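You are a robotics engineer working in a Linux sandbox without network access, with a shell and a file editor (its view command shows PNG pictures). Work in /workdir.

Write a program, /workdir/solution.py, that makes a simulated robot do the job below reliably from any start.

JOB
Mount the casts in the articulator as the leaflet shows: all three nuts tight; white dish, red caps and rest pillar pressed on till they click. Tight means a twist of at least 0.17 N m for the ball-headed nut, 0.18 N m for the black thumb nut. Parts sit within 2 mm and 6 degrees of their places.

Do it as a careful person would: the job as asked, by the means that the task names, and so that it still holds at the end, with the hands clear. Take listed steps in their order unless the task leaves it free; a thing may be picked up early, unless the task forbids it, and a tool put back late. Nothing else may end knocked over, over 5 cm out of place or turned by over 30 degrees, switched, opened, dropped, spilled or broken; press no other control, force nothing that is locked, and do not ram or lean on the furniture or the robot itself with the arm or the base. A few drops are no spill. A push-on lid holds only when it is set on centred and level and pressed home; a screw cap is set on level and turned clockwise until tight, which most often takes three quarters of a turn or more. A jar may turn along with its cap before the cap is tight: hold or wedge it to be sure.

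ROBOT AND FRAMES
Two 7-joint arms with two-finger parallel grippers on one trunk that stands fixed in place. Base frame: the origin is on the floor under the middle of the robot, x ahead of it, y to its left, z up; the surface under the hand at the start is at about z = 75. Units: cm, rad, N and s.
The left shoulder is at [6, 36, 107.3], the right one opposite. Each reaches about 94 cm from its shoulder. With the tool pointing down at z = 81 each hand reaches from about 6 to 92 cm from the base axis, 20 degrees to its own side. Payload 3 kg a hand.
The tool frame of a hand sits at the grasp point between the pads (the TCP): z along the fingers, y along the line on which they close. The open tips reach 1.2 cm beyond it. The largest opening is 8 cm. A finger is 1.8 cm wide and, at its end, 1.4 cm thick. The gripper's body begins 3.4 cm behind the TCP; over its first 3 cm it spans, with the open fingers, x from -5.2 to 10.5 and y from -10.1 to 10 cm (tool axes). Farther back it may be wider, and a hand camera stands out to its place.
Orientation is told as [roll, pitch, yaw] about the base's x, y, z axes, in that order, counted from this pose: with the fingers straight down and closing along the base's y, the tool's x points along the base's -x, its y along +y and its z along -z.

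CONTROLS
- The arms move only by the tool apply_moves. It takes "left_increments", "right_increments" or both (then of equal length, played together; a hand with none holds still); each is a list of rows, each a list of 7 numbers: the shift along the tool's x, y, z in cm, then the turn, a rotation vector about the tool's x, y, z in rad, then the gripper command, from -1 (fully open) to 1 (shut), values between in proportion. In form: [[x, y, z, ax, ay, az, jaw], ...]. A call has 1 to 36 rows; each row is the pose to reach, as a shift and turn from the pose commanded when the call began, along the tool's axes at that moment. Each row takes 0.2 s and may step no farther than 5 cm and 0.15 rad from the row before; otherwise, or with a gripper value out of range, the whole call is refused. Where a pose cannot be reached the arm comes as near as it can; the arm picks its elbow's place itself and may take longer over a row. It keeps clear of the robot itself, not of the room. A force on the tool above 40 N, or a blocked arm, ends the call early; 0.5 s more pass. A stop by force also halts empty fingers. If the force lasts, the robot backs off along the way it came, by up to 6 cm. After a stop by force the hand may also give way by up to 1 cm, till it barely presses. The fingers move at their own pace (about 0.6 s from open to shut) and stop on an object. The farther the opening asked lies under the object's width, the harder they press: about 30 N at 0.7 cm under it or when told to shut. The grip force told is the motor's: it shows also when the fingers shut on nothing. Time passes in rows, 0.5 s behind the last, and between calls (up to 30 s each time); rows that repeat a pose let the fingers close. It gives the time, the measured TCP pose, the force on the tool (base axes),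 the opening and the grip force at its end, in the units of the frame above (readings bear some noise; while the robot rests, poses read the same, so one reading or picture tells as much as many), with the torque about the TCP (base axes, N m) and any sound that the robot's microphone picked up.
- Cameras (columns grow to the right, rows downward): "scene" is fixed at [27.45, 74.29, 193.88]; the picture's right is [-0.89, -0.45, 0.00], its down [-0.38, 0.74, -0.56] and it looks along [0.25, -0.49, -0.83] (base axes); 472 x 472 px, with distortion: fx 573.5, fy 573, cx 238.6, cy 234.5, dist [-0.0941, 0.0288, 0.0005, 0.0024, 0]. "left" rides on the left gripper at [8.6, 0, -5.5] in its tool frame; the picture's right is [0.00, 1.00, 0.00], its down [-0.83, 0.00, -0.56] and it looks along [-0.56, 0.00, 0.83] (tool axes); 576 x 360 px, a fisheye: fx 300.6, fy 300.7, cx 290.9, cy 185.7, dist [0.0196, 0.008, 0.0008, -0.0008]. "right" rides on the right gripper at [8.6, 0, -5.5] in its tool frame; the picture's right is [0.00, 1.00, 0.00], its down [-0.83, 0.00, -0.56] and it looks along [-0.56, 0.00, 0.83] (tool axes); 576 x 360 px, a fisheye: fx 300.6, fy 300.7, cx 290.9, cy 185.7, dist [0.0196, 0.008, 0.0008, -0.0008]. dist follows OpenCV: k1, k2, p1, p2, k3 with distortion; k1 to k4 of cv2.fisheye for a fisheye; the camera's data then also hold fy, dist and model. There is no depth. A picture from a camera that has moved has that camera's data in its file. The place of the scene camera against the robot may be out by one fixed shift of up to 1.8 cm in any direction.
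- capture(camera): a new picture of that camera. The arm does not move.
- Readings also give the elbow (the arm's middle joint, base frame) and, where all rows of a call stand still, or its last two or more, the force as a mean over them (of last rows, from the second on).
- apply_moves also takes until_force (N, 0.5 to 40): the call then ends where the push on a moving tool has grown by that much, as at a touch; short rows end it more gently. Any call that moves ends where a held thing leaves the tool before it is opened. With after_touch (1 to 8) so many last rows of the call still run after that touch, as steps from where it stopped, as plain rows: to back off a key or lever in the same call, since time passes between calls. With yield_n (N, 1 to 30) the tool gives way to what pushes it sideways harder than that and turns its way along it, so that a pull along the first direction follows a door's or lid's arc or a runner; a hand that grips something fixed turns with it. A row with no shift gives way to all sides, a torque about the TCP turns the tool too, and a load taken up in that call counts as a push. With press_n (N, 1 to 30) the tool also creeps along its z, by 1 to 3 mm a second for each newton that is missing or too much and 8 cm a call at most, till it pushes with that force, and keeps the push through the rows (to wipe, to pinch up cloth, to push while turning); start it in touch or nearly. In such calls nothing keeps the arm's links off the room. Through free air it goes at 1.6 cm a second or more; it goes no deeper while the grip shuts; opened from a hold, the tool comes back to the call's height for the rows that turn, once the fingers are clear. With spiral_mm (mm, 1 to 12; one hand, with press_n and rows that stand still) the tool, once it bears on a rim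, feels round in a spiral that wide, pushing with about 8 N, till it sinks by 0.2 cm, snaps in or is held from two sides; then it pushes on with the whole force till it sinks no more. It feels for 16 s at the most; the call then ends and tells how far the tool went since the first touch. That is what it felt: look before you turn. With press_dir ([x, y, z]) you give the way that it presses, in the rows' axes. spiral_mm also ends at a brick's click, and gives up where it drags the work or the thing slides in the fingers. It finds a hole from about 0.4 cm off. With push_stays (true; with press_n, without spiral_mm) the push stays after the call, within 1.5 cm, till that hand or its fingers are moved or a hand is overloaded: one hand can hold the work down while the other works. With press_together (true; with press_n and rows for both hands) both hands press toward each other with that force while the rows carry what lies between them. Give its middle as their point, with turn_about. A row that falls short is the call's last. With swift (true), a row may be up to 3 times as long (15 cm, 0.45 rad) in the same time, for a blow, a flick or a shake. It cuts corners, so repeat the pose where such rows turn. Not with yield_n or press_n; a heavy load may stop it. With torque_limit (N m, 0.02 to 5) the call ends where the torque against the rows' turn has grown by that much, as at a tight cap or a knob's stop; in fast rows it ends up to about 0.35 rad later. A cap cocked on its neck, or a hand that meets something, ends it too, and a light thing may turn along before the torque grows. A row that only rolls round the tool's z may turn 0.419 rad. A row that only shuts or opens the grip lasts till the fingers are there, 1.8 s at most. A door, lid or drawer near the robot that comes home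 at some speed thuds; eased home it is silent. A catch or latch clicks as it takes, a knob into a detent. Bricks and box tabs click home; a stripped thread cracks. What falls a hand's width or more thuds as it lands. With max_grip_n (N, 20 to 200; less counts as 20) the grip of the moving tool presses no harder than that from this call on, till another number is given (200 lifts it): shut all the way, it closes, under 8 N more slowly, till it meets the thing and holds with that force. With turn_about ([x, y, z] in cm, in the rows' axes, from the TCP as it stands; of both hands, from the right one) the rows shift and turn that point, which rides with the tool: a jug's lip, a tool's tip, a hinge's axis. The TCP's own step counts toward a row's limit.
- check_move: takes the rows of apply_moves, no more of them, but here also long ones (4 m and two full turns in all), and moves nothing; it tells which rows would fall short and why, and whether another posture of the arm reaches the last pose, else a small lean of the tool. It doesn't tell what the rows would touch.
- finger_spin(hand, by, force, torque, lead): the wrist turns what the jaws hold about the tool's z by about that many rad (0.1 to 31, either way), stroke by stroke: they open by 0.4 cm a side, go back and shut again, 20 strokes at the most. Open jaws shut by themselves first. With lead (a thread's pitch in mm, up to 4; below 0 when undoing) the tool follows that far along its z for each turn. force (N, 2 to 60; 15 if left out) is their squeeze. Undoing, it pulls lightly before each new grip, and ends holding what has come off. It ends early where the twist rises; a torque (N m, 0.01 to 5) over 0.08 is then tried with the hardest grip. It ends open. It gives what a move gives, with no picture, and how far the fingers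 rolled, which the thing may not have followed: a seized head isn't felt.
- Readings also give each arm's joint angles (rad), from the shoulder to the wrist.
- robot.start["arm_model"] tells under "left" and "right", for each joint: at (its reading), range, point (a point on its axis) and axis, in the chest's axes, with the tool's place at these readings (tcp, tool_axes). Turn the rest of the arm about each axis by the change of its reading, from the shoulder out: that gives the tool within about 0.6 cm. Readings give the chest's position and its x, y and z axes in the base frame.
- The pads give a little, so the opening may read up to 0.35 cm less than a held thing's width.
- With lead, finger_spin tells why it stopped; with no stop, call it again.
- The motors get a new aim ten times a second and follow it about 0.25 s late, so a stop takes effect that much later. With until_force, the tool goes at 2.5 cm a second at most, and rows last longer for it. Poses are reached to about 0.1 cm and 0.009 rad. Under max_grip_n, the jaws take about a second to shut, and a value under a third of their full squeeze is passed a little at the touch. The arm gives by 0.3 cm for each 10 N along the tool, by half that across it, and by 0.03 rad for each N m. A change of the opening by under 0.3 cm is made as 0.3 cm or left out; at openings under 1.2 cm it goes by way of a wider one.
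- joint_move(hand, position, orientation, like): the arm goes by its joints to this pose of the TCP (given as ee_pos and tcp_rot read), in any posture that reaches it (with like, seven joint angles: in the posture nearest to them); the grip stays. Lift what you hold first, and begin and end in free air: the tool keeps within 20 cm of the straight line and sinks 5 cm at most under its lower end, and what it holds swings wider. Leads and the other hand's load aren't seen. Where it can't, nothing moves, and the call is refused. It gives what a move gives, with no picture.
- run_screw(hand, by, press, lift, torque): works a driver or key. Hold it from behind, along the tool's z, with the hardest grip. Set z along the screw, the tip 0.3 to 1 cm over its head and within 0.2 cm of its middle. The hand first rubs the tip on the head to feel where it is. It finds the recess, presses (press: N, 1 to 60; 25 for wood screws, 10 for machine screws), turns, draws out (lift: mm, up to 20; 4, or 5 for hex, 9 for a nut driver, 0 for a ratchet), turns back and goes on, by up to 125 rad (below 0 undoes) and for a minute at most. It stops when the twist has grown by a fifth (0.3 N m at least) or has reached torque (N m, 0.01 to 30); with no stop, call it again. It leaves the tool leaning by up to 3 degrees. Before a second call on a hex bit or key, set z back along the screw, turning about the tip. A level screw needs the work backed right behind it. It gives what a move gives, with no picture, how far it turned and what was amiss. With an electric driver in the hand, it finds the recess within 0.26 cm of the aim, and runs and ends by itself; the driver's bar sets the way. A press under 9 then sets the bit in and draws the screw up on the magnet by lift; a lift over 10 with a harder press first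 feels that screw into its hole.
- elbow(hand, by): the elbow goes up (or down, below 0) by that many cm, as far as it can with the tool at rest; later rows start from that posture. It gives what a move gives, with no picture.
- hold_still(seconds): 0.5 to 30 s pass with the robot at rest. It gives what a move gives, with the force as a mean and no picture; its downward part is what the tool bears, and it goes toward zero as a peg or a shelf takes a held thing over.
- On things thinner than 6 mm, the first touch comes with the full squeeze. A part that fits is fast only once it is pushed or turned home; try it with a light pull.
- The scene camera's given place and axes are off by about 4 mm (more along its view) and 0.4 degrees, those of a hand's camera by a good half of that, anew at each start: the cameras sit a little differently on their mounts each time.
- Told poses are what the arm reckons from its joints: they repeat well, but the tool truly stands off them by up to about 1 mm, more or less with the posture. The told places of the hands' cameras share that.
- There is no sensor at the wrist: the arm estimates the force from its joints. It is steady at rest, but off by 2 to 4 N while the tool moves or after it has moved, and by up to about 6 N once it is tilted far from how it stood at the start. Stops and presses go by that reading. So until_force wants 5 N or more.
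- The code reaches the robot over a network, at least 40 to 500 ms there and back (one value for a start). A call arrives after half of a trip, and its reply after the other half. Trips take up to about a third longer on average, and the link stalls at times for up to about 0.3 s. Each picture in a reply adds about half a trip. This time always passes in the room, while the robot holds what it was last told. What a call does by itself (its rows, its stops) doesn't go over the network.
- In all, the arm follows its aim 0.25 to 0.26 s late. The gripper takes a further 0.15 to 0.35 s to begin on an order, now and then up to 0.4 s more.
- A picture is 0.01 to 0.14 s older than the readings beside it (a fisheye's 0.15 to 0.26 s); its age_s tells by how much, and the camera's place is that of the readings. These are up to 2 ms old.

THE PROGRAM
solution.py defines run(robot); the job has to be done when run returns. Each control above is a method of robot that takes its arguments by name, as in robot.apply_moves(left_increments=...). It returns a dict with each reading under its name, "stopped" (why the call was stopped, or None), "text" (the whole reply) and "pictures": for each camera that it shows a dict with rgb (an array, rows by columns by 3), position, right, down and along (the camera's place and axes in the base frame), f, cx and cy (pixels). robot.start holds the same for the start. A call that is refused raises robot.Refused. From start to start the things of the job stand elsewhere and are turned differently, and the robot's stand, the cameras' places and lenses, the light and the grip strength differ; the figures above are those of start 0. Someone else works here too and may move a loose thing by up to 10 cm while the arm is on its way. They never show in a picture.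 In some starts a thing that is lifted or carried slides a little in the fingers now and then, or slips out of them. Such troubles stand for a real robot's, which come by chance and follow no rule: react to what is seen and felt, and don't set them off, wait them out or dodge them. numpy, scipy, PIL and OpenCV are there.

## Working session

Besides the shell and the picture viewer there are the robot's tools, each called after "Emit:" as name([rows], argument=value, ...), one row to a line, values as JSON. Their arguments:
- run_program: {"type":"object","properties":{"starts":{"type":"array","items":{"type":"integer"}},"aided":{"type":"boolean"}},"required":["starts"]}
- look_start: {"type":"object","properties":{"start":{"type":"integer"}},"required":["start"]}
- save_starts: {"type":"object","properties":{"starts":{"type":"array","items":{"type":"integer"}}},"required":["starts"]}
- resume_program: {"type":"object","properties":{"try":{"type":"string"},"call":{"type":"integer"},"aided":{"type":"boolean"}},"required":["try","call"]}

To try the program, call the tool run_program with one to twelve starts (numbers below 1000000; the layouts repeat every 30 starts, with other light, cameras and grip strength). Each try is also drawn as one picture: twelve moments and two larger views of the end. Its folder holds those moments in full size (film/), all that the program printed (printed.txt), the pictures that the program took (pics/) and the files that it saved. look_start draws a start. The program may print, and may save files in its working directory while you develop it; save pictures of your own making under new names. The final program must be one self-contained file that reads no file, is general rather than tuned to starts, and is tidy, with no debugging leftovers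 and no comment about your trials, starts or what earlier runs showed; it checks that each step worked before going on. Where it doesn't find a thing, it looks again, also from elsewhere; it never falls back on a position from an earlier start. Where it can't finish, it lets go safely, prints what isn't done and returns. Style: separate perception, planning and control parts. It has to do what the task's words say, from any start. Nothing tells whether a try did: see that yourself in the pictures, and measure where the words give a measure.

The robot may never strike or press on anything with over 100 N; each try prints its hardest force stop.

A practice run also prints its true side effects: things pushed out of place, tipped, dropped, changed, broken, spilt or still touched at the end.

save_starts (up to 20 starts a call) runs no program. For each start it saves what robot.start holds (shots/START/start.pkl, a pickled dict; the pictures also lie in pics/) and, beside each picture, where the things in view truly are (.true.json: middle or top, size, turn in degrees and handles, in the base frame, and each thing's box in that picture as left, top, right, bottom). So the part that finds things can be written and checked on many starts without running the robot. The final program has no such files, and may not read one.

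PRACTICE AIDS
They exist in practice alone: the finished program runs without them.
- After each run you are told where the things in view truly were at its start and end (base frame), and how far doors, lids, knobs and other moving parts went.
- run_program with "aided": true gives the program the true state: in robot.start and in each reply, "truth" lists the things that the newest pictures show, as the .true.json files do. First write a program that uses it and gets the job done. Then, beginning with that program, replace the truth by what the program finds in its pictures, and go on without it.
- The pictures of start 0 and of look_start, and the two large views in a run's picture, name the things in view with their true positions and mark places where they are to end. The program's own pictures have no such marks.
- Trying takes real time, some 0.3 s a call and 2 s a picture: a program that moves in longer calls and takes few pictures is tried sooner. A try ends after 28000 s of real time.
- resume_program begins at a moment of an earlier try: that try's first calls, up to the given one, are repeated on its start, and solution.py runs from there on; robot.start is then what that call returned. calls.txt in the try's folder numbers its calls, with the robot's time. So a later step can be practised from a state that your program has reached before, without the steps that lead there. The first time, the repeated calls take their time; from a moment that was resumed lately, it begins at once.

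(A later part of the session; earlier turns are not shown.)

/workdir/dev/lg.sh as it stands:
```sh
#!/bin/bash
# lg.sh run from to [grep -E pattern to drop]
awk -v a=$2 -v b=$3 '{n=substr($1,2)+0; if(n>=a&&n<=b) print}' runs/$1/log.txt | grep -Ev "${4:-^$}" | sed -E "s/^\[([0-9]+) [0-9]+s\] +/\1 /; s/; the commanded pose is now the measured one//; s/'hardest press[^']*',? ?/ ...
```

Emit:
run_program(starts=[60,42,45,65], aided=true)

```text
start 60: the program ran to its end; ended at 1764 s after 718 calls; force stops 0; side effects: none; picture: runs/018_start60/film.png
truly, at the start (base frame, cm): lower articulator frame middle [72.7, 3.7, 76.5], turned -85.0 degrees; square post middle [81.3, 41.7, 80.2], turned -83.0 degrees; square post middle [82.1, 35.2, 80.2], turned -83.0 degrees; cross brace middle [83.0, 27.3, 77.0], turned -83.0 degrees; blue mounting plate middle [61.1, 31.7, 76.6], turned 30.0 degrees; yellow mounted cast middle [72.7, 31.6, 77.6], turned -83.0 degrees; red wax bite middle [58.9, 5.8, 75.5], turned -149.0 degrees; blue mounted cast middle [54.8, 17.7, 77.7], turned -80.0 degrees; orange mounting plate middle [58.6, 39.4, 77.2], turned -74.0 degrees; upper articulator frame middle [71.9, -16.4, 77.6], turned 91.0 degrees; incisal pin middle [82.5, -30.5, 82.1], turned -90.0 degrees; ball-headed nut middle [53.0, -21.9, 76.4], turned 112.0 degrees; ball-headed nut middle [63.4, -32.1, 77.2], turned -71.0 degrees; black thumb nut middle [59.8, -23.1, 76.4], turned 75.0 degrees; white incisal dish middle [55.0, -31.2, 76.5], turned 64.0 degrees; red joint cap middle [87.3, -29.6, 76.1], turned 87.0 degrees
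truly, at the end (base frame, cm): lower articulator frame middle [61.9, 0.9, 76.5], turned -86.0 degrees; square post middle [68.0, -3.3, 81.0], turned -91.0 degrees; square post middle [67.4, 5.9, 81.0], turned -90.0 degrees; cross brace middle [67.8, 1.3, 84.0], turned -86.0 degrees; blue mounting plate middle [62.1, 0.9, 77.4], turned 3.0 degrees; yellow mounted cast middle [61.9, 0.9, 79.4], turned -88.0 degrees; red wax bite middle [61.6, 0.9, 81.4], turned -88.0 degrees; blue mounted cast middle [61.8, 0.9, 83.7], turned -88.0 degrees; orange mounting plate middle [62.0, 0.9, 86.7], turned -85.0 degrees; upper articulator frame middle [61.8, 0.9, 87.3], turned -86.0 degrees; incisal pin middle [55.9, 0.5, 84.1], turned -125.0 degrees; ball-headed nut middle [67.4, 5.9, 85.8], turned 95.0 degrees; ball-headed nut middle [68.0, -3.3, 85.8], turned 99.0 degrees; black thumb nut middle [62.0, 0.9, 87.9], turned -111.0 degrees; white incisal dish middle [56.0, 0.5, 77.3], turned 58.0 degrees; red joint cap middle [67.9, -3.3, 87.9], turned -34.0 degrees
Trying again: the ball-headed nut has slipped out of the fingers.
Trying again: the right arm stopped on its way (stopped in row 7 (right hand): the held thing left the tool; the commanded pose is now the measured one).
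Trying again: the right arm stopped on its way (stopped in row 8 (right hand): the held thing left the tool; the commanded pose is now the measured one).
Trying again: the red cap has moved.
Trying again: the red cap has moved.
Trying again: the right arm stopped on its way (stopped in row 6 (right hand): the held thing left the tool; the commanded pose is now the measured one).
Trying again: the right arm stopped on its way (stopped in row 15 (right hand): the arm was blocked (forearm on something outside); the commanded pose is now the measured one).
The casts are mounted.

start 42: the program ran to its end; ended at 1398 s after 549 calls; force stops 1, the hardest at 40 N; side effects: none; picture: runs/018_start42/film.png
truly, at the start (base frame, cm): lower articulator frame middle [62.4, 8.3, 76.5], turned -77.0 degrees; square post middle [67.3, 44.2, 80.2], turned -95.0 degrees; square post middle [66.8, 37.8, 80.2], turned -95.0 degrees; cross brace middle [66.1, 29.8, 77.0], turned -95.0 degrees; blue mounting plate middle [84.3, 41.6, 75.8], turned -76.0 degrees; yellow mounted cast middle [56.8, 36.1, 77.6], turned -95.0 degrees; red wax bite middle [40.2, 5.8, 75.5], turned -54.0 degrees; blue mounted cast middle [37.4, 42.2, 77.5], turned -118.0 degrees; orange mounting plate middle [46.1, 16.3, 76.4], turned 2.0 degrees; upper articulator frame middle [64.6, -15.5, 77.6], turned -84.0 degrees; incisal pin middle [67.5, -30.5, 82.1], turned -90.0 degrees; ball-headed nut middle [50.2, 7.6, 76.4], turned -32.0 degrees; ball-headed nut middle [36.3, -18.1, 75.9], turned -67.0 degrees; black thumb nut middle [47.9, -1.9, 75.6], turned 63.0 degrees; white incisal dish middle [40.7, -12.4, 76.5], turned -107.0 degrees; red joint cap middle [77.7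, -33.5, 75.7], turned 124.0 degrees
truly, at the end (base frame, cm): lower articulator frame middle [60.1, 4.0, 76.5], turned -77.0 degrees; square post middle [66.9, 0.8, 81.0], turned 9.0 degrees; square post middle [64.8, 9.8, 81.0], turned 9.0 degrees; cross brace middle [65.9, 5.4, 84.0], turned -77.0 degrees; blue mounting plate middle [60.4, 4.0, 77.4], turned -76.0 degrees; yellow mounted cast middle [60.1, 3.9, 79.4], turned -76.0 degrees; red wax bite middle [59.8, 3.8, 81.4], turned -76.0 degrees; blue mounted cast middle [60.0, 3.9, 83.7], turned -75.0 degrees; orange mounting plate middle [60.2, 4.0, 86.7], turned 16.0 degrees; upper articulator frame middle [60.0, 3.9, 87.3], turned -77.0 degrees; incisal pin middle [54.2, 2.6, 84.1], turned -179.0 degrees; ball-headed nut middle [64.7, 9.8, 85.8], turned 32.0 degrees; ball-headed nut middle [66.9, 0.8, 85.8], turned -73.0 degrees; black thumb nut middle [60.2, 4.0, 87.9], turned -143.0 degrees; white incisal dish middle [54.4, 2.6, 77.3], turned 104.0 degrees; red joint cap middle [64.7, 9.8, 88.0], turned 138.0 degrees
The casts are mounted.

start 45: the program ran to its end; ended at 508 s after 254 calls; force stops 0; side effects: none; picture: runs/018_start45/film.png
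truly, at the start (base frame, cm): lower articulator frame middle [70.5, -3.5, 76.5], turned -90.0 degrees; square post middle [78.0, 33.6, 80.2], turned -95.0 degrees; square post middle [77.3, 27.2, 80.2], turned -95.0 degrees; cross brace middle [76.6, 19.2, 77.0], turned -95.0 degrees; blue mounting plate middle [69.4, 14.8, 76.6], turned 26.0 degrees; yellow mounted cast middle [67.4, 25.6, 77.6], turned -95.0 degrees; red wax bite middle [53.3, -3.2, 75.5], turned -128.0 degrees; blue mounted cast middle [49.9, 20.4, 77.9], turned 79.0 degrees; orange mounting plate middle [52.8, 40.1, 77.2], turned -91.0 degrees; upper articulator frame middle [66.5, -22.1, 77.5], turned -169.0 degrees; incisal pin middle [77.5, -40.5, 82.1], turned -90.0 degrees; ball-headed nut middle [46.0, -23.8, 75.9], turned 81.0 degrees; ball-headed nut middle [48.3, -35.8, 76.8], turned -47.0 degrees; black thumb nut middle [81.8, 0.9, 75.6], turned 144.0 degrees; white incisal dish middle [81.3, -33.6, 76.5], turned -41.0 degrees; red joint cap middle [66.2, -36.2, 76.5], turned -54.0 degrees
truly, at the end (base frame, cm): lower articulator frame middle [61.8, -1.0, 76.5], turned -89.0 degrees; square post middle [71.4, -6.9, 75.8], turned 122.0 degrees; square post middle [67.6, 3.7, 81.0], turned 1.0 degrees; cross brace middle [76.6, 19.2, 77.0], turned -95.0 degrees; blue mounting plate middle [69.4, 14.8, 76.6], turned 26.0 degrees; yellow mounted cast middle [67.4, 25.6, 77.6], turned -95.0 degrees; red wax bite middle [56.1, -23.9, 76.3], turned -120.0 degrees; blue mounted cast middle [49.9, 20.4, 77.9], turned 79.0 degrees; orange mounting plate middle [52.8, 40.1, 77.2], turned -91.0 degrees; upper articulator frame middle [66.5, -22.1, 77.5], turned -169.0 degrees; incisal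 pin middle [77.3, -40.5, 82.1], turned -90.0 degrees; ball-headed nut middle [46.0, -23.8, 75.9], turned 81.0 degrees; ball-headed nut middle [48.3, -35.8, 76.8], turned -47.0 degrees; black thumb nut middle [60.5, 18.0, 76.4], turned -174.0 degrees; white incisal dish middle [55.9, -1.1, 77.3], turned -54.0 degrees; red joint cap middle [66.2, -36.2, 76.5], turned -54.0 degrees
Trying again: the left arm stopped on its way (it fell short).
Trying again: the fingers met something over the thumb nut.
Trying again: the right arm stopped on its way (stopped in row 5 (right hand): the held thing left the tool; the commanded pose is now the measured one).
Trying again: the lower frame does not stand where it should.
Trying again: the post has slipped out of the fingers.
Trying again: the hands had no room to move the post.
Trying again: the hands had no room to move the post.
Trying again: the hands had no room to move the post.
Trying again: the hands had no room to move the post.
Trying again: the hands had no room to move the post.
Trying again: the hands had no room to move the post.
Trying again: the hands had no room to move the post.
Stopped: the hands had no room to move the post. Not done: post, brace, ball-headed nut, ball-headed nut, blue plate, yellow cast, wax bite, blue cast, orange plate, upper frame, pin, thumb nut, red cap, red cap, rest pillar.

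start 65: the program ran to its end; ended at 1533 s after 629 calls; force stops 0; side effects: none; picture: runs/018_start65/film.png
truly, at the start (base frame, cm): lower articulator frame middle [56.0, 1.1, 76.5], turned -103.0 degrees; square post middle [62.5, 38.0, 80.2], turned -90.0 degrees; square post middle [62.5, 31.5, 80.2], turned -90.0 degrees; cross brace middle [62.5, 23.5, 77.0], turned -90.0 degrees; blue mounting plate middle [34.7, 35.9, 76.6], turned 45.0 degrees; yellow mounted cast middle [52.7, 29.0, 77.6], turned -90.0 degrees; red wax bite middle [40.4, 21.2, 76.3], turned 126.0 degrees; blue mounted cast middle [36.2, 9.6, 77.1], turned 60.0 degrees; orange mounting plate middle [37.5, -2.7, 76.4], turned -99.0 degrees; upper articulator frame middle [68.9, -26.8, 76.7], turned 89.0 degrees; incisal pin middle [62.5, -35.5, 82.1], turned -90.0 degrees; ball-headed nut middle [39.2, -43.4, 76.4], turned 117.0 degrees; ball-headed nut middle [67.1, -46.9, 76.4], turned -5.0 degrees; black thumb nut middle [45.7, -23.6, 76.4], turned 164.0 degrees; white incisal dish middle [33.1, -26.3, 75.7], turned 26.0 degrees; red joint cap middle [70.0, -16.3, 75.7], turned 48.0 degrees
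truly, at the end (base frame, cm): lower articulator frame middle [55.9, 1.1, 76.5], turned -104.0 degrees; square post middle [60.5, -4.7, 81.0], turned -18.0 degrees; square post middle [62.7, 4.2, 81.0], turned -18.0 degrees; cross brace middle [61.6, -0.2, 84.0], turned -103.0 degrees; blue mounting plate middle [56.1, 1.1, 77.4], turned 165.0 degrees; yellow mounted cast middle [55.9, 1.2, 79.4], turned -105.0 degrees; red wax bite middle [55.6, 1.2, 81.4], turned -105.0 degrees; blue mounted cast middle [55.8, 1.2, 83.7], turned -104.0 degrees; orange mounting plate middle [56.1, 1.1, 86.7], turned -13.0 degrees; upper articulator frame middle [55.8, 1.1, 87.3], turned -103.0 degrees; incisal pin middle [50.1, 2.5, 84.1], turned -165.0 degrees; ball-headed nut middle [62.7, 4.2, 85.8], turned -94.0 degrees; ball-headed nut middle [60.5, -4.7, 85.8], turned 107.0 degrees; black thumb nut middle [56.1, 1.1, 87.9], turned 94.0 degrees; white incisal dish middle [50.1, 2.6, 77.3], turned 12.0 degrees; red joint cap middle [62.6, 4.2, 88.0], turned -147.0 degrees
Trying again: the right arm stopped on its way (stopped in row 4 (right hand): the held thing left the tool; the commanded pose is now the measured one).
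Trying again: the right arm stopped on its way (it fell short).
The casts are mounted.
```

```bash
cd /workdir; python3 dev/sm.py 018 | cut -c1-420; W=190 dev/lg.sh 018_start45 27 215 'frame |seat|hover|joint_move|recheck|picked'
```

```text
018_start42 [548 2598s scene[] |0@55 snap |1@82 |2@103 |3@124 |4@145 s12.5 s12.5 T10.0 |5@179 stop s12.5 s12.5 T9.18 |6@244 |7@265 |8@286 |9@307 STOP317(stopped in row 2 (left hand): the force on the tool pas) |10@328 |11@349 |12@371 |13@392 s12.5 s12.5 T9.36 T0.82 |14@447 snap |15@470 J snap |16@495 stop snap p27 |17@534 |finished@548
018_start45 [253 704s scene[] way:wax bite stop way:thumb nut stop 
  !!52 'left arm stopped on its way (it fell short)')
 way:thumb nut stop 
  !!62 'fingers met something over thumb nut')
 way:thumb nut stop STOP90(stopped in row 5 (right hand): the held thing left the ) 
  !!90 'right arm stopped on its way (stopped in row 5 (right hand): held thing left tool; commanded pose is now meas
 
  !!105 'lower frame does not stand where it should')
 |0@133 snap |1@156 |2@178 
  !!190 'post has slipped out of fingers')
 lowfind197:0.08 
  !!205 'hands had no room to move post')
 
  !!213 'hands had no room to move post')
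 
  !!221 'hands had no room to move post')
 lowfind229:0.29 
  !!229 'hands had no room to move post')
 
  !!237 'hands had no room to move post')
 
  !!245 'hands had no room to move post')
 
  !!253 'hands had no room to move post')

018_start60 [717 3163s scene[] way:wax bite stop |0@71 snap |1@94 lowfind99:0.26 |2@116 |3@137 |4@158 s12.5 s12.5 T10.2 |5@193 
  !!204 'ball-headed nut has slipped out of fingers')
 STOP218(stopped in row 7 (right hand): the held thing left the ) 
  !!218 'right arm stopped on its way (stopped in row 7 (right hand): held thing left tool; commanded pose is now meas
 s12.5 s12.5 s12.5 s12.5 T0.04 |6@261 JJJ |7@287 |8@308 |9@330 |10@351 |11@373 |12@395 |13@416 STOP428(stopped in row 8 (right hand): the held thing left the ) 
  !!428 'right arm stopped on its way (stopped in row 8 (right hand): held thing left tool; commanded pose is now meas
 s12.5 s12.5 T9.44 T0.66 |14@482 
  !!488 'red cap has moved')
 stop 
  !!494 'red cap has moved')
 stop JJJ stop snap |15@567 stop JJ stop JJJJJ STOP605(stopped in row 6 (right hand): the held thing left the ) 
  !!605 'right arm stopped on its way (stopped in row 6 (right hand): held thing left tool; commanded pose is now meas
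 snap |16@634 stop JJ STOP675(stopped in row 15 (right hand): the arm was blocked (fo) 
  675 ARMPRESS 32 N right [68.28 -28.50 82.03 y-49.8 t179.1] [31.3, -42.5, 127.0]
 
  !!675 'right arm stopped on its way (stopped in row 15 (right hand): arm was blocked (forearm on something outside);
 J p27 snap p30 |17@703 |finished@717
018_start65 [627 2823s scene['rest pil 0.23 42,-38 t90'] |0@40 snap |1@64 |2@86 |3@107 |4@128 s12.5 s12.5 T10.0 |5@163 s12.5 s12.5 T9.43 |6@196 JJ spiral |7@222 JJ |8@246 JJJJJJJJ |9@277 |10@298 |11@319 STOP332(stopped in row 4 (right hand): the held thing left the ) 
  !!332 'right arm stopped on its way (stopped in row 4 (right hand): held thing left tool; commanded pose is now meas
 |12@355 |13@376 s12.5 s12.5 T9.16 T0.82 |14@429 stop JJJJ 
  !!463 'right arm stopped on its way (it fell short)')
 JJJJ stop J stop JJJJ stop snap |15@535 snap |16@558 stop p27 snap p30 |17@613 |finished@627
27 scene 32s (44,-65) lower fr 0.51 70,-4 | upper fr 0.58 66,-22 t9 | blue cas 0.56 50,20 | yellow c 0.63 67,25 | orange p 0.70 53,40 | blue pla 0.69 69,15 | wax bite 0.56 53,-3 | post 0.45 
27 site 0s [70.53 -3.60 75.08 y-90.1 t0] -> [61.95 -1.00 75.00 y-90.1 t0]
27 in the way 1s wax bite
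27 plan 0.0s right stop [55.93 -23.90 75.80 y-90 t0]->[55.93 -23.90 75.80 y-90 t0] open 7.6 at [0,1.4,1.4] lean 1.61 0 yaw -38.28 0.0
31 find wax bite 1.1s 0.62 [53.16 -3.19 75.00 y-128.2 t0.1] mid [53.18,-3.21,75.55] 0.11 [([53.3,-3.2,75.5],-128,0)]
31 plan 0.1s right stop [55.93 -23.89 75.80 y-120 t0]->[55.93 -23.89 75.80 y-120 t0] open 7.6 at [0,1.4,1.4] lean 0.08 0 yaw 141.84 150.0
36 lower False [0.03,0.04,0.05] [-0,-0,-0.1]  [-0.4,-0.9,1.1]
40 lower True [0.06,0,0.85] [0.1,-0,0.1] [20.30 -14.51 0.72 y-29.8 t0.2] [-0.1,-1,1.1]
42 in the way 0s thumb nut
42 plan 0.4s left stop [60.38 18.06 75.99 y-30 t7.5]->[60.45 18.10 75.80 y-30 t0] open 4.75 at [-0.15,-0.27,1.44] lean 22.5 15 yaw -21.53 30.0
47 find thumb nut 0.8s 0.66 [81.86 0.90 75.00 y-96.1 t0.1] mid [81.86,0.9,75.64] 0.36 [([81.8,0.9,75.6],144,0)]
47 plan 0.1s left stop [60.45 18.10 75.80 y-45 t0]->[60.45 18.10 75.80 y-45 t0] open 4.75 at [-0.08,-0.3,1.69] lean 22.45 22.5 yaw -21.1 30.0
52 !! SETBACK Setback('the left arm stopped on its way (it fell short)')
52 site 0s [70.53 -3.60 75.08 y-90.1 t0] -> [61.95 -1.00 75.00 y-90.1 t0]
52 in the way 0s thumb nut
52 plan 0.1s left stop [60.45 18.10 75.80 y75 t0]->[60.45 18.10 75.80 y75 t0] open 4.75 at [-0.22,0.22,1.69] lean 22.43 22.5 yaw 6.29 30.0
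56 find thumb nut 0.8s 0.70 [81.73 0.97 75.00 y-88.1 t0.1] mid [81.73,0.97,75.64] 0.13 [([81.8,0.9,75.6],144,0)]
56 plan 0.1s left stop [60.45 18.10 75.80 y150 t0]->[60.45 18.10 75.80 y150 t0] open 4.75 at [0.15,0.27,1.69] lean 22.43 22.5 yaw -46.6 30.0
61 lower True [0.03,0.03,0.96] [-0.5,0,0.4]  [-0.8,-1.5,-1.4]
62 !! SETBACK Setback('the fingers met something over the thumb nut')
62 site 0s [70.53 -3.60 75.08 y-90.1 t0] -> [61.95 -1.00 75.00 y-90.1 t0]
62 in the way 0s thumb nut
62 plan 0.1s left stop [60.45 18.10 75.80 y60 t0]->[60.45 18.10 75.80 y60 t0] open 4.75 at [-0.15,0.27,1.69] lean 22.4 22.5 yaw -179.07 180.0
66 find thumb nut 0.7s 0.42 [81.77 1.00 75.00 y-104.3 t0] mid [81.77,1,75.64] 0.05 [([81.8,0.9,75.6],144,0)]
66 plan 0.1s left stop [60.45 18.10 75.80 y-75 t0]->[60.45 18.10 75.80 y-75 t0] open 4.75 at [0.08,-0.3,1.69] lean 22.53 22.5 yaw 0.68 30.0
71 lower False [0.05,-0.04,0.05] [-0.3,0.1,0.2]  [-0.7,-1.5,-1.6]
75 lower True [0.02,-0.06,0.78] [0.1,-0.2,-0.1] [-21.63 -10.12 0.70 y14.8 t0.4] [1.6,-1.9,0.7]
77 in the way 0s None
77 plan 0.0s right direct open 8 at [0,1.6,1.3] lean 0.03 0 yaw -0.06 -0.06
82 plan 0.0s right direct open 8 at [0,1.6,1.3] lean 0.03 0 yaw 0.1 -0.06
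87 lower False [-0,-0.06,-0] [-0.1,0.1,-0.2]  [-0.6,-0.6,0.9]
90 STOP row 5: the held thing left the tool [64.38 -1.31 78.25 y-53.1 t179.9]
90 !! SETBACK Setback('the right arm stopped on its way (row 5: the held thing left the tool)')
92 site 0s [62.81 -1.32 75.00 y-90 t0] -> [62.81 -1.32 75.00 y-90 t0]
92 in the way 0s None
98 calibrated right [0.19,0.04,-0.11] [-0.01,0.15,0.11]
105 calibrated left [-0.19,-0.1,0.35] [0.01,0.07,0.05]
105 site 0s [68.72 -3.02 74.99 y-89.7 t0] -> [61.95 -1.00 75.00 y-90 t0]
105 in the way 0s None
105 plan 0.0s left direct open 8 at [-0,1.52,1.59] lean 7.46 7.5 yaw 0.31 -0.0
109 plan 0.0s left direct open 8 at [0,1.6,1.3] lean 0.02 0 yaw 0.3 0.0
114 lower False [-0.03,0,-0.01] [-0.2,-0,-0.4]  [0.7,-1.6,-2.2]
118 lower True [0.08,0.03,0.79] [-0.2,-0.3,0.1] [-2.06 -6.64 -0.01 y0 t0.1] [-1.2,-2.4,-7.9]
126 calibrated left [-0.2,-0.1,0.35] [-0.01,0.12,0.14]
133 calibrated right [0.18,0.05,-0.13] [-0.08,0.16,0.12]
133 == 0 white dish t 264.9
133 plan 0.2s right direct open 4.6 at [0,0,1.6] lean 9.3 0.03 yaw 14.16 0.83
137 find white dish 1.2s 0.39 [81.23 -33.62 75.81 y-91.7 t0] mid [81.23,-33.62,76.51] 0.21 [([81.3,-33.6,76.5],-41,0)]
137 plan 0.2s right direct open 4.6 at [0.03,-0.1,1.59] lean 7.52 7.48 yaw 13.31 0.82
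142 lower False [0.02,0.07,-0.05] [0.1,0.1,-0.2]  [-0.7,-0.5,0.3]
146 held 0.44 g-0.2 [-0.02,-0.03,-0.01] [0.2,0.4,-0.1] [([55.8,-1.2,85.1],-53,0)] [55.7,-1.25,85.14]
148 held 0.50 g0.2 [-0.01,-0.03,-0.01] [0.1,-0.3,-0] [([55.8,-1.1,78.9],-53,0)] [55.71,-1.18,78.89]
151 lower True [0.05,0.02,0.57] [0.4,0,-0.1] [-0.03 -6.15 1.77 y-15.1 t0.4] [-0.9,-0.9,1.9]
152 HEARD snap
152 press 20 [] None [-0.00 -6.20 1.62 y-15.6 t0.1] 78.19 [-8.2,-5.4,20.4] [-0.05,-0.39,-0.01] ['heard: snap']
156 mounted 0.72 n197 g0.5 [-0.01 -6.24 1.66 y-15 t0.2] meant [0.00 -6.20 1.60 y-15 t0] [([-0.03,-6.16,2.3],-54,0)]
156 == 1 post t 303.9
156 plan 0.0s left direct open 3.4 at [0,0,6.3] lean 0.05 0 yaw -5.25 0.8
161 find post 0.7s 0.32 [77.32 27.22 75.80 y-7 t0.1] mid [77.33,27.23,80.1] 0.27 [([77.3,27.2,80.2],-95,0)]
161 plan 0.0s left direct open 3.4 at [0,0,6.3] lean 0.06 0 yaw -97 0.8
166 lower False [0.07,0,0.04] [-0,-0.1,-0.2]  [-0.8,-3.2,-2]
170 held 0.61 g0.1 [-0.08,0.07,-0.05] [-0.4,-1.8,1] [([67.6,3.7,86.6],0,0)] [67.64,3.75,86.54]
172 held 0.64 g0.1 [-0.09,0.04,-0.06] [-0.5,-1.7,0.7] [([67.6,3.7,83.4],1,2)] [67.6,3.79,83.39]
175 lower True [0.1,0.03,0.44] [-0.1,-0.5,0.2] [-4.62 5.76 1.74 y-179.8 t0.5] [3.4,-2.5,-0.1]
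178 mounted 0.69 n118 g-0.1 [-4.63 5.56 1.61 y-180 t0.3] meant [-4.60 5.60 1.70 y180 t0] [([-4.54,5.66,6.05],1,0)]
178 == 2 post t 345.1
178 plan 0.0s left direct open 3.4 at [0,0,6.3] lean 0.04 0.04 yaw -3.5 0.35
182 find post 0.8s 0.30 [77.92 33.69 75.82 y-96 t0] mid [77.92,33.69,80.12] 0.25 [([78,33.6,80.2],-95,0)]
182 plan 0.0s left direct open 3.4 at [0,0,6.3] lean 0.03 0.04 yaw -95.96 0.35
187 lower False [-0.08,-0.01,-0.04] [-0.2,-0.1,-0]  [-0.5,-2.6,-2]
190 !! SETBACK Setback('the post has slipped out of the fingers')
192 plan none 0.0s
192 plan none 0.2s
192 plan none 0.0s
197 find post 0.6s 0.08 [76.23 -16.82 75.00 y-24.8 t0] mid [76.23,-16.82,79.3] 14.8 []
197 find post 0.6s 0.30 [74.86 -5.06 75.87 y133.8 t86.4] mid [71.16,-7.24,76.14] 4.16 [([71.4,-6.9,75.8],122,90)]
201 find post 1.0s 0.31 [74.68 -4.83 75.71 y119.5 t85.2] mid [71.05,-7.1,76.07] 0.19 [([71.4,-6.9,75.8],122,90)]
201 plan none 0.0s
201 plan none 0.1s
201 plan none 0.0s
201 plan none 0.0s
201 plan none 0.1s
201 plan none 0.0s
205 find post 0.6s 0.34 [74.72 -4.84 75.72 y120.5 t86.1] mid [71.08,-7.12,76.02] 0.07 [([71.4,-6.9,75.8],122,90)]
205 plan none 0.0s
205 plan none 0.1s
205 plan none 0.0s
205 plan none 0.0s
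205 plan none 0.1s
205 plan none 0.0s
205 plan none 0.0s
205 plan none 0.1s
205 plan none 0.0s
205 plan none 0.0s
205 plan none 0.1s
205 plan none 0.0s
205 plan none 0.0s
205 plan none 0.1s
205 plan none 0.0s
205 !! SETBACK Setback('the hands had no room to move the post')
205 plan none 0.0s
205 plan none 0.1s
205 plan none 0.0s
209 find post 0.7s 0.33 [74.69 -4.89 75.69 y120.7 t85] mid [71.06,-7.16,76.07] 0.07 [([71.4,-6.9,75.8],122,90)]
209 plan none 0.0s
209 plan none 0.1s
209 plan none 0.0s
209 plan none 0.0s
209 plan none 0.1s
209 plan none 0.0s
213 find post 0.7s 0.32 [74.69 -4.80 75.82 y119.3 t89.2] mid [71.05,-7.08,75.88] 0.21 [([71.4,-6.9,75.8],122,90)]
213 plan none 0.0s
213 plan none 0.1s
213 plan none 0.0s
213 plan none 0.0s
213 plan none 0.1s
213 plan none 0.0s
213 plan none 0.0s
213 plan none 0.1s
213 plan none 0.0s
213 plan none 0.0s
213 plan none 0.1s
213 plan none 0.0s
213 plan none 0.0s
213 plan none 0.1s
213 plan none 0.0s
213 !! SETBACK Setback('the hands had no room to move the post')
213 plan none 0.0s
213 plan none 0.1s
213 plan none 0.0s
```

```bash
cd /workdir; ls; wc -l src/*; ls dev; cat dev/options.txt; ls -d runs/* 2>/dev/null | tail -30
```

```text
__pycache__
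dev
pics
runs
shots
solution.py
src
start0
view
    15 src/00_head.py
   285 src/10_geometry.py
   244 src/20_parts.py
   276 src/30_camera.py
   155 src/35_desk.py
   334 src/40_finder.py
   220 src/50_kinematics.py
   306 src/55_plan.py
   162 src/60_arm.py
   148 src/70_lookout.py
   267 src/80_handler.py
   186 src/90_job.py
  2598 total
base.py
build.sh
cam.py
ed.py
err_left.pkl
errs.pkl
hooks.py
ikfit.py
leaf.py
lg.sh
lib.py
meas1.py
meas2.py
meas3.py
meas4.py
meas5.py
mont.py
options.txt
p1.py
p2.py
p3.py
p4.py
p5.py
p6.py
p7.py
p8.py
p9.py
recorder.py
sm.py
t1.py
t2.py
t3.py
t4.py
t5.py
t6.py
t7.py
t8.py
t9.py
truth.py
x_back.py
x_phys.py
x_survey.py
runs/004_start1
runs/005_start1
runs/006_start12
runs/006_start3
runs/007_start1
runs/008_start30
runs/008_start31
runs/008_start32
runs/008_start33
runs/008_start34
runs/008_start35
runs/009_start22
runs/010_start22
runs/011_start22
runs/012_start1
runs/012_start22
runs/012_start24
runs/012_start26
runs/013_start24
runs/014_start22
runs/015_start22
runs/016_start22
runs/017_start1
runs/017_start22
runs/017_start24
runs/017_start35
runs/018_start42
runs/018_start45
runs/018_start60
runs/018_start65
```

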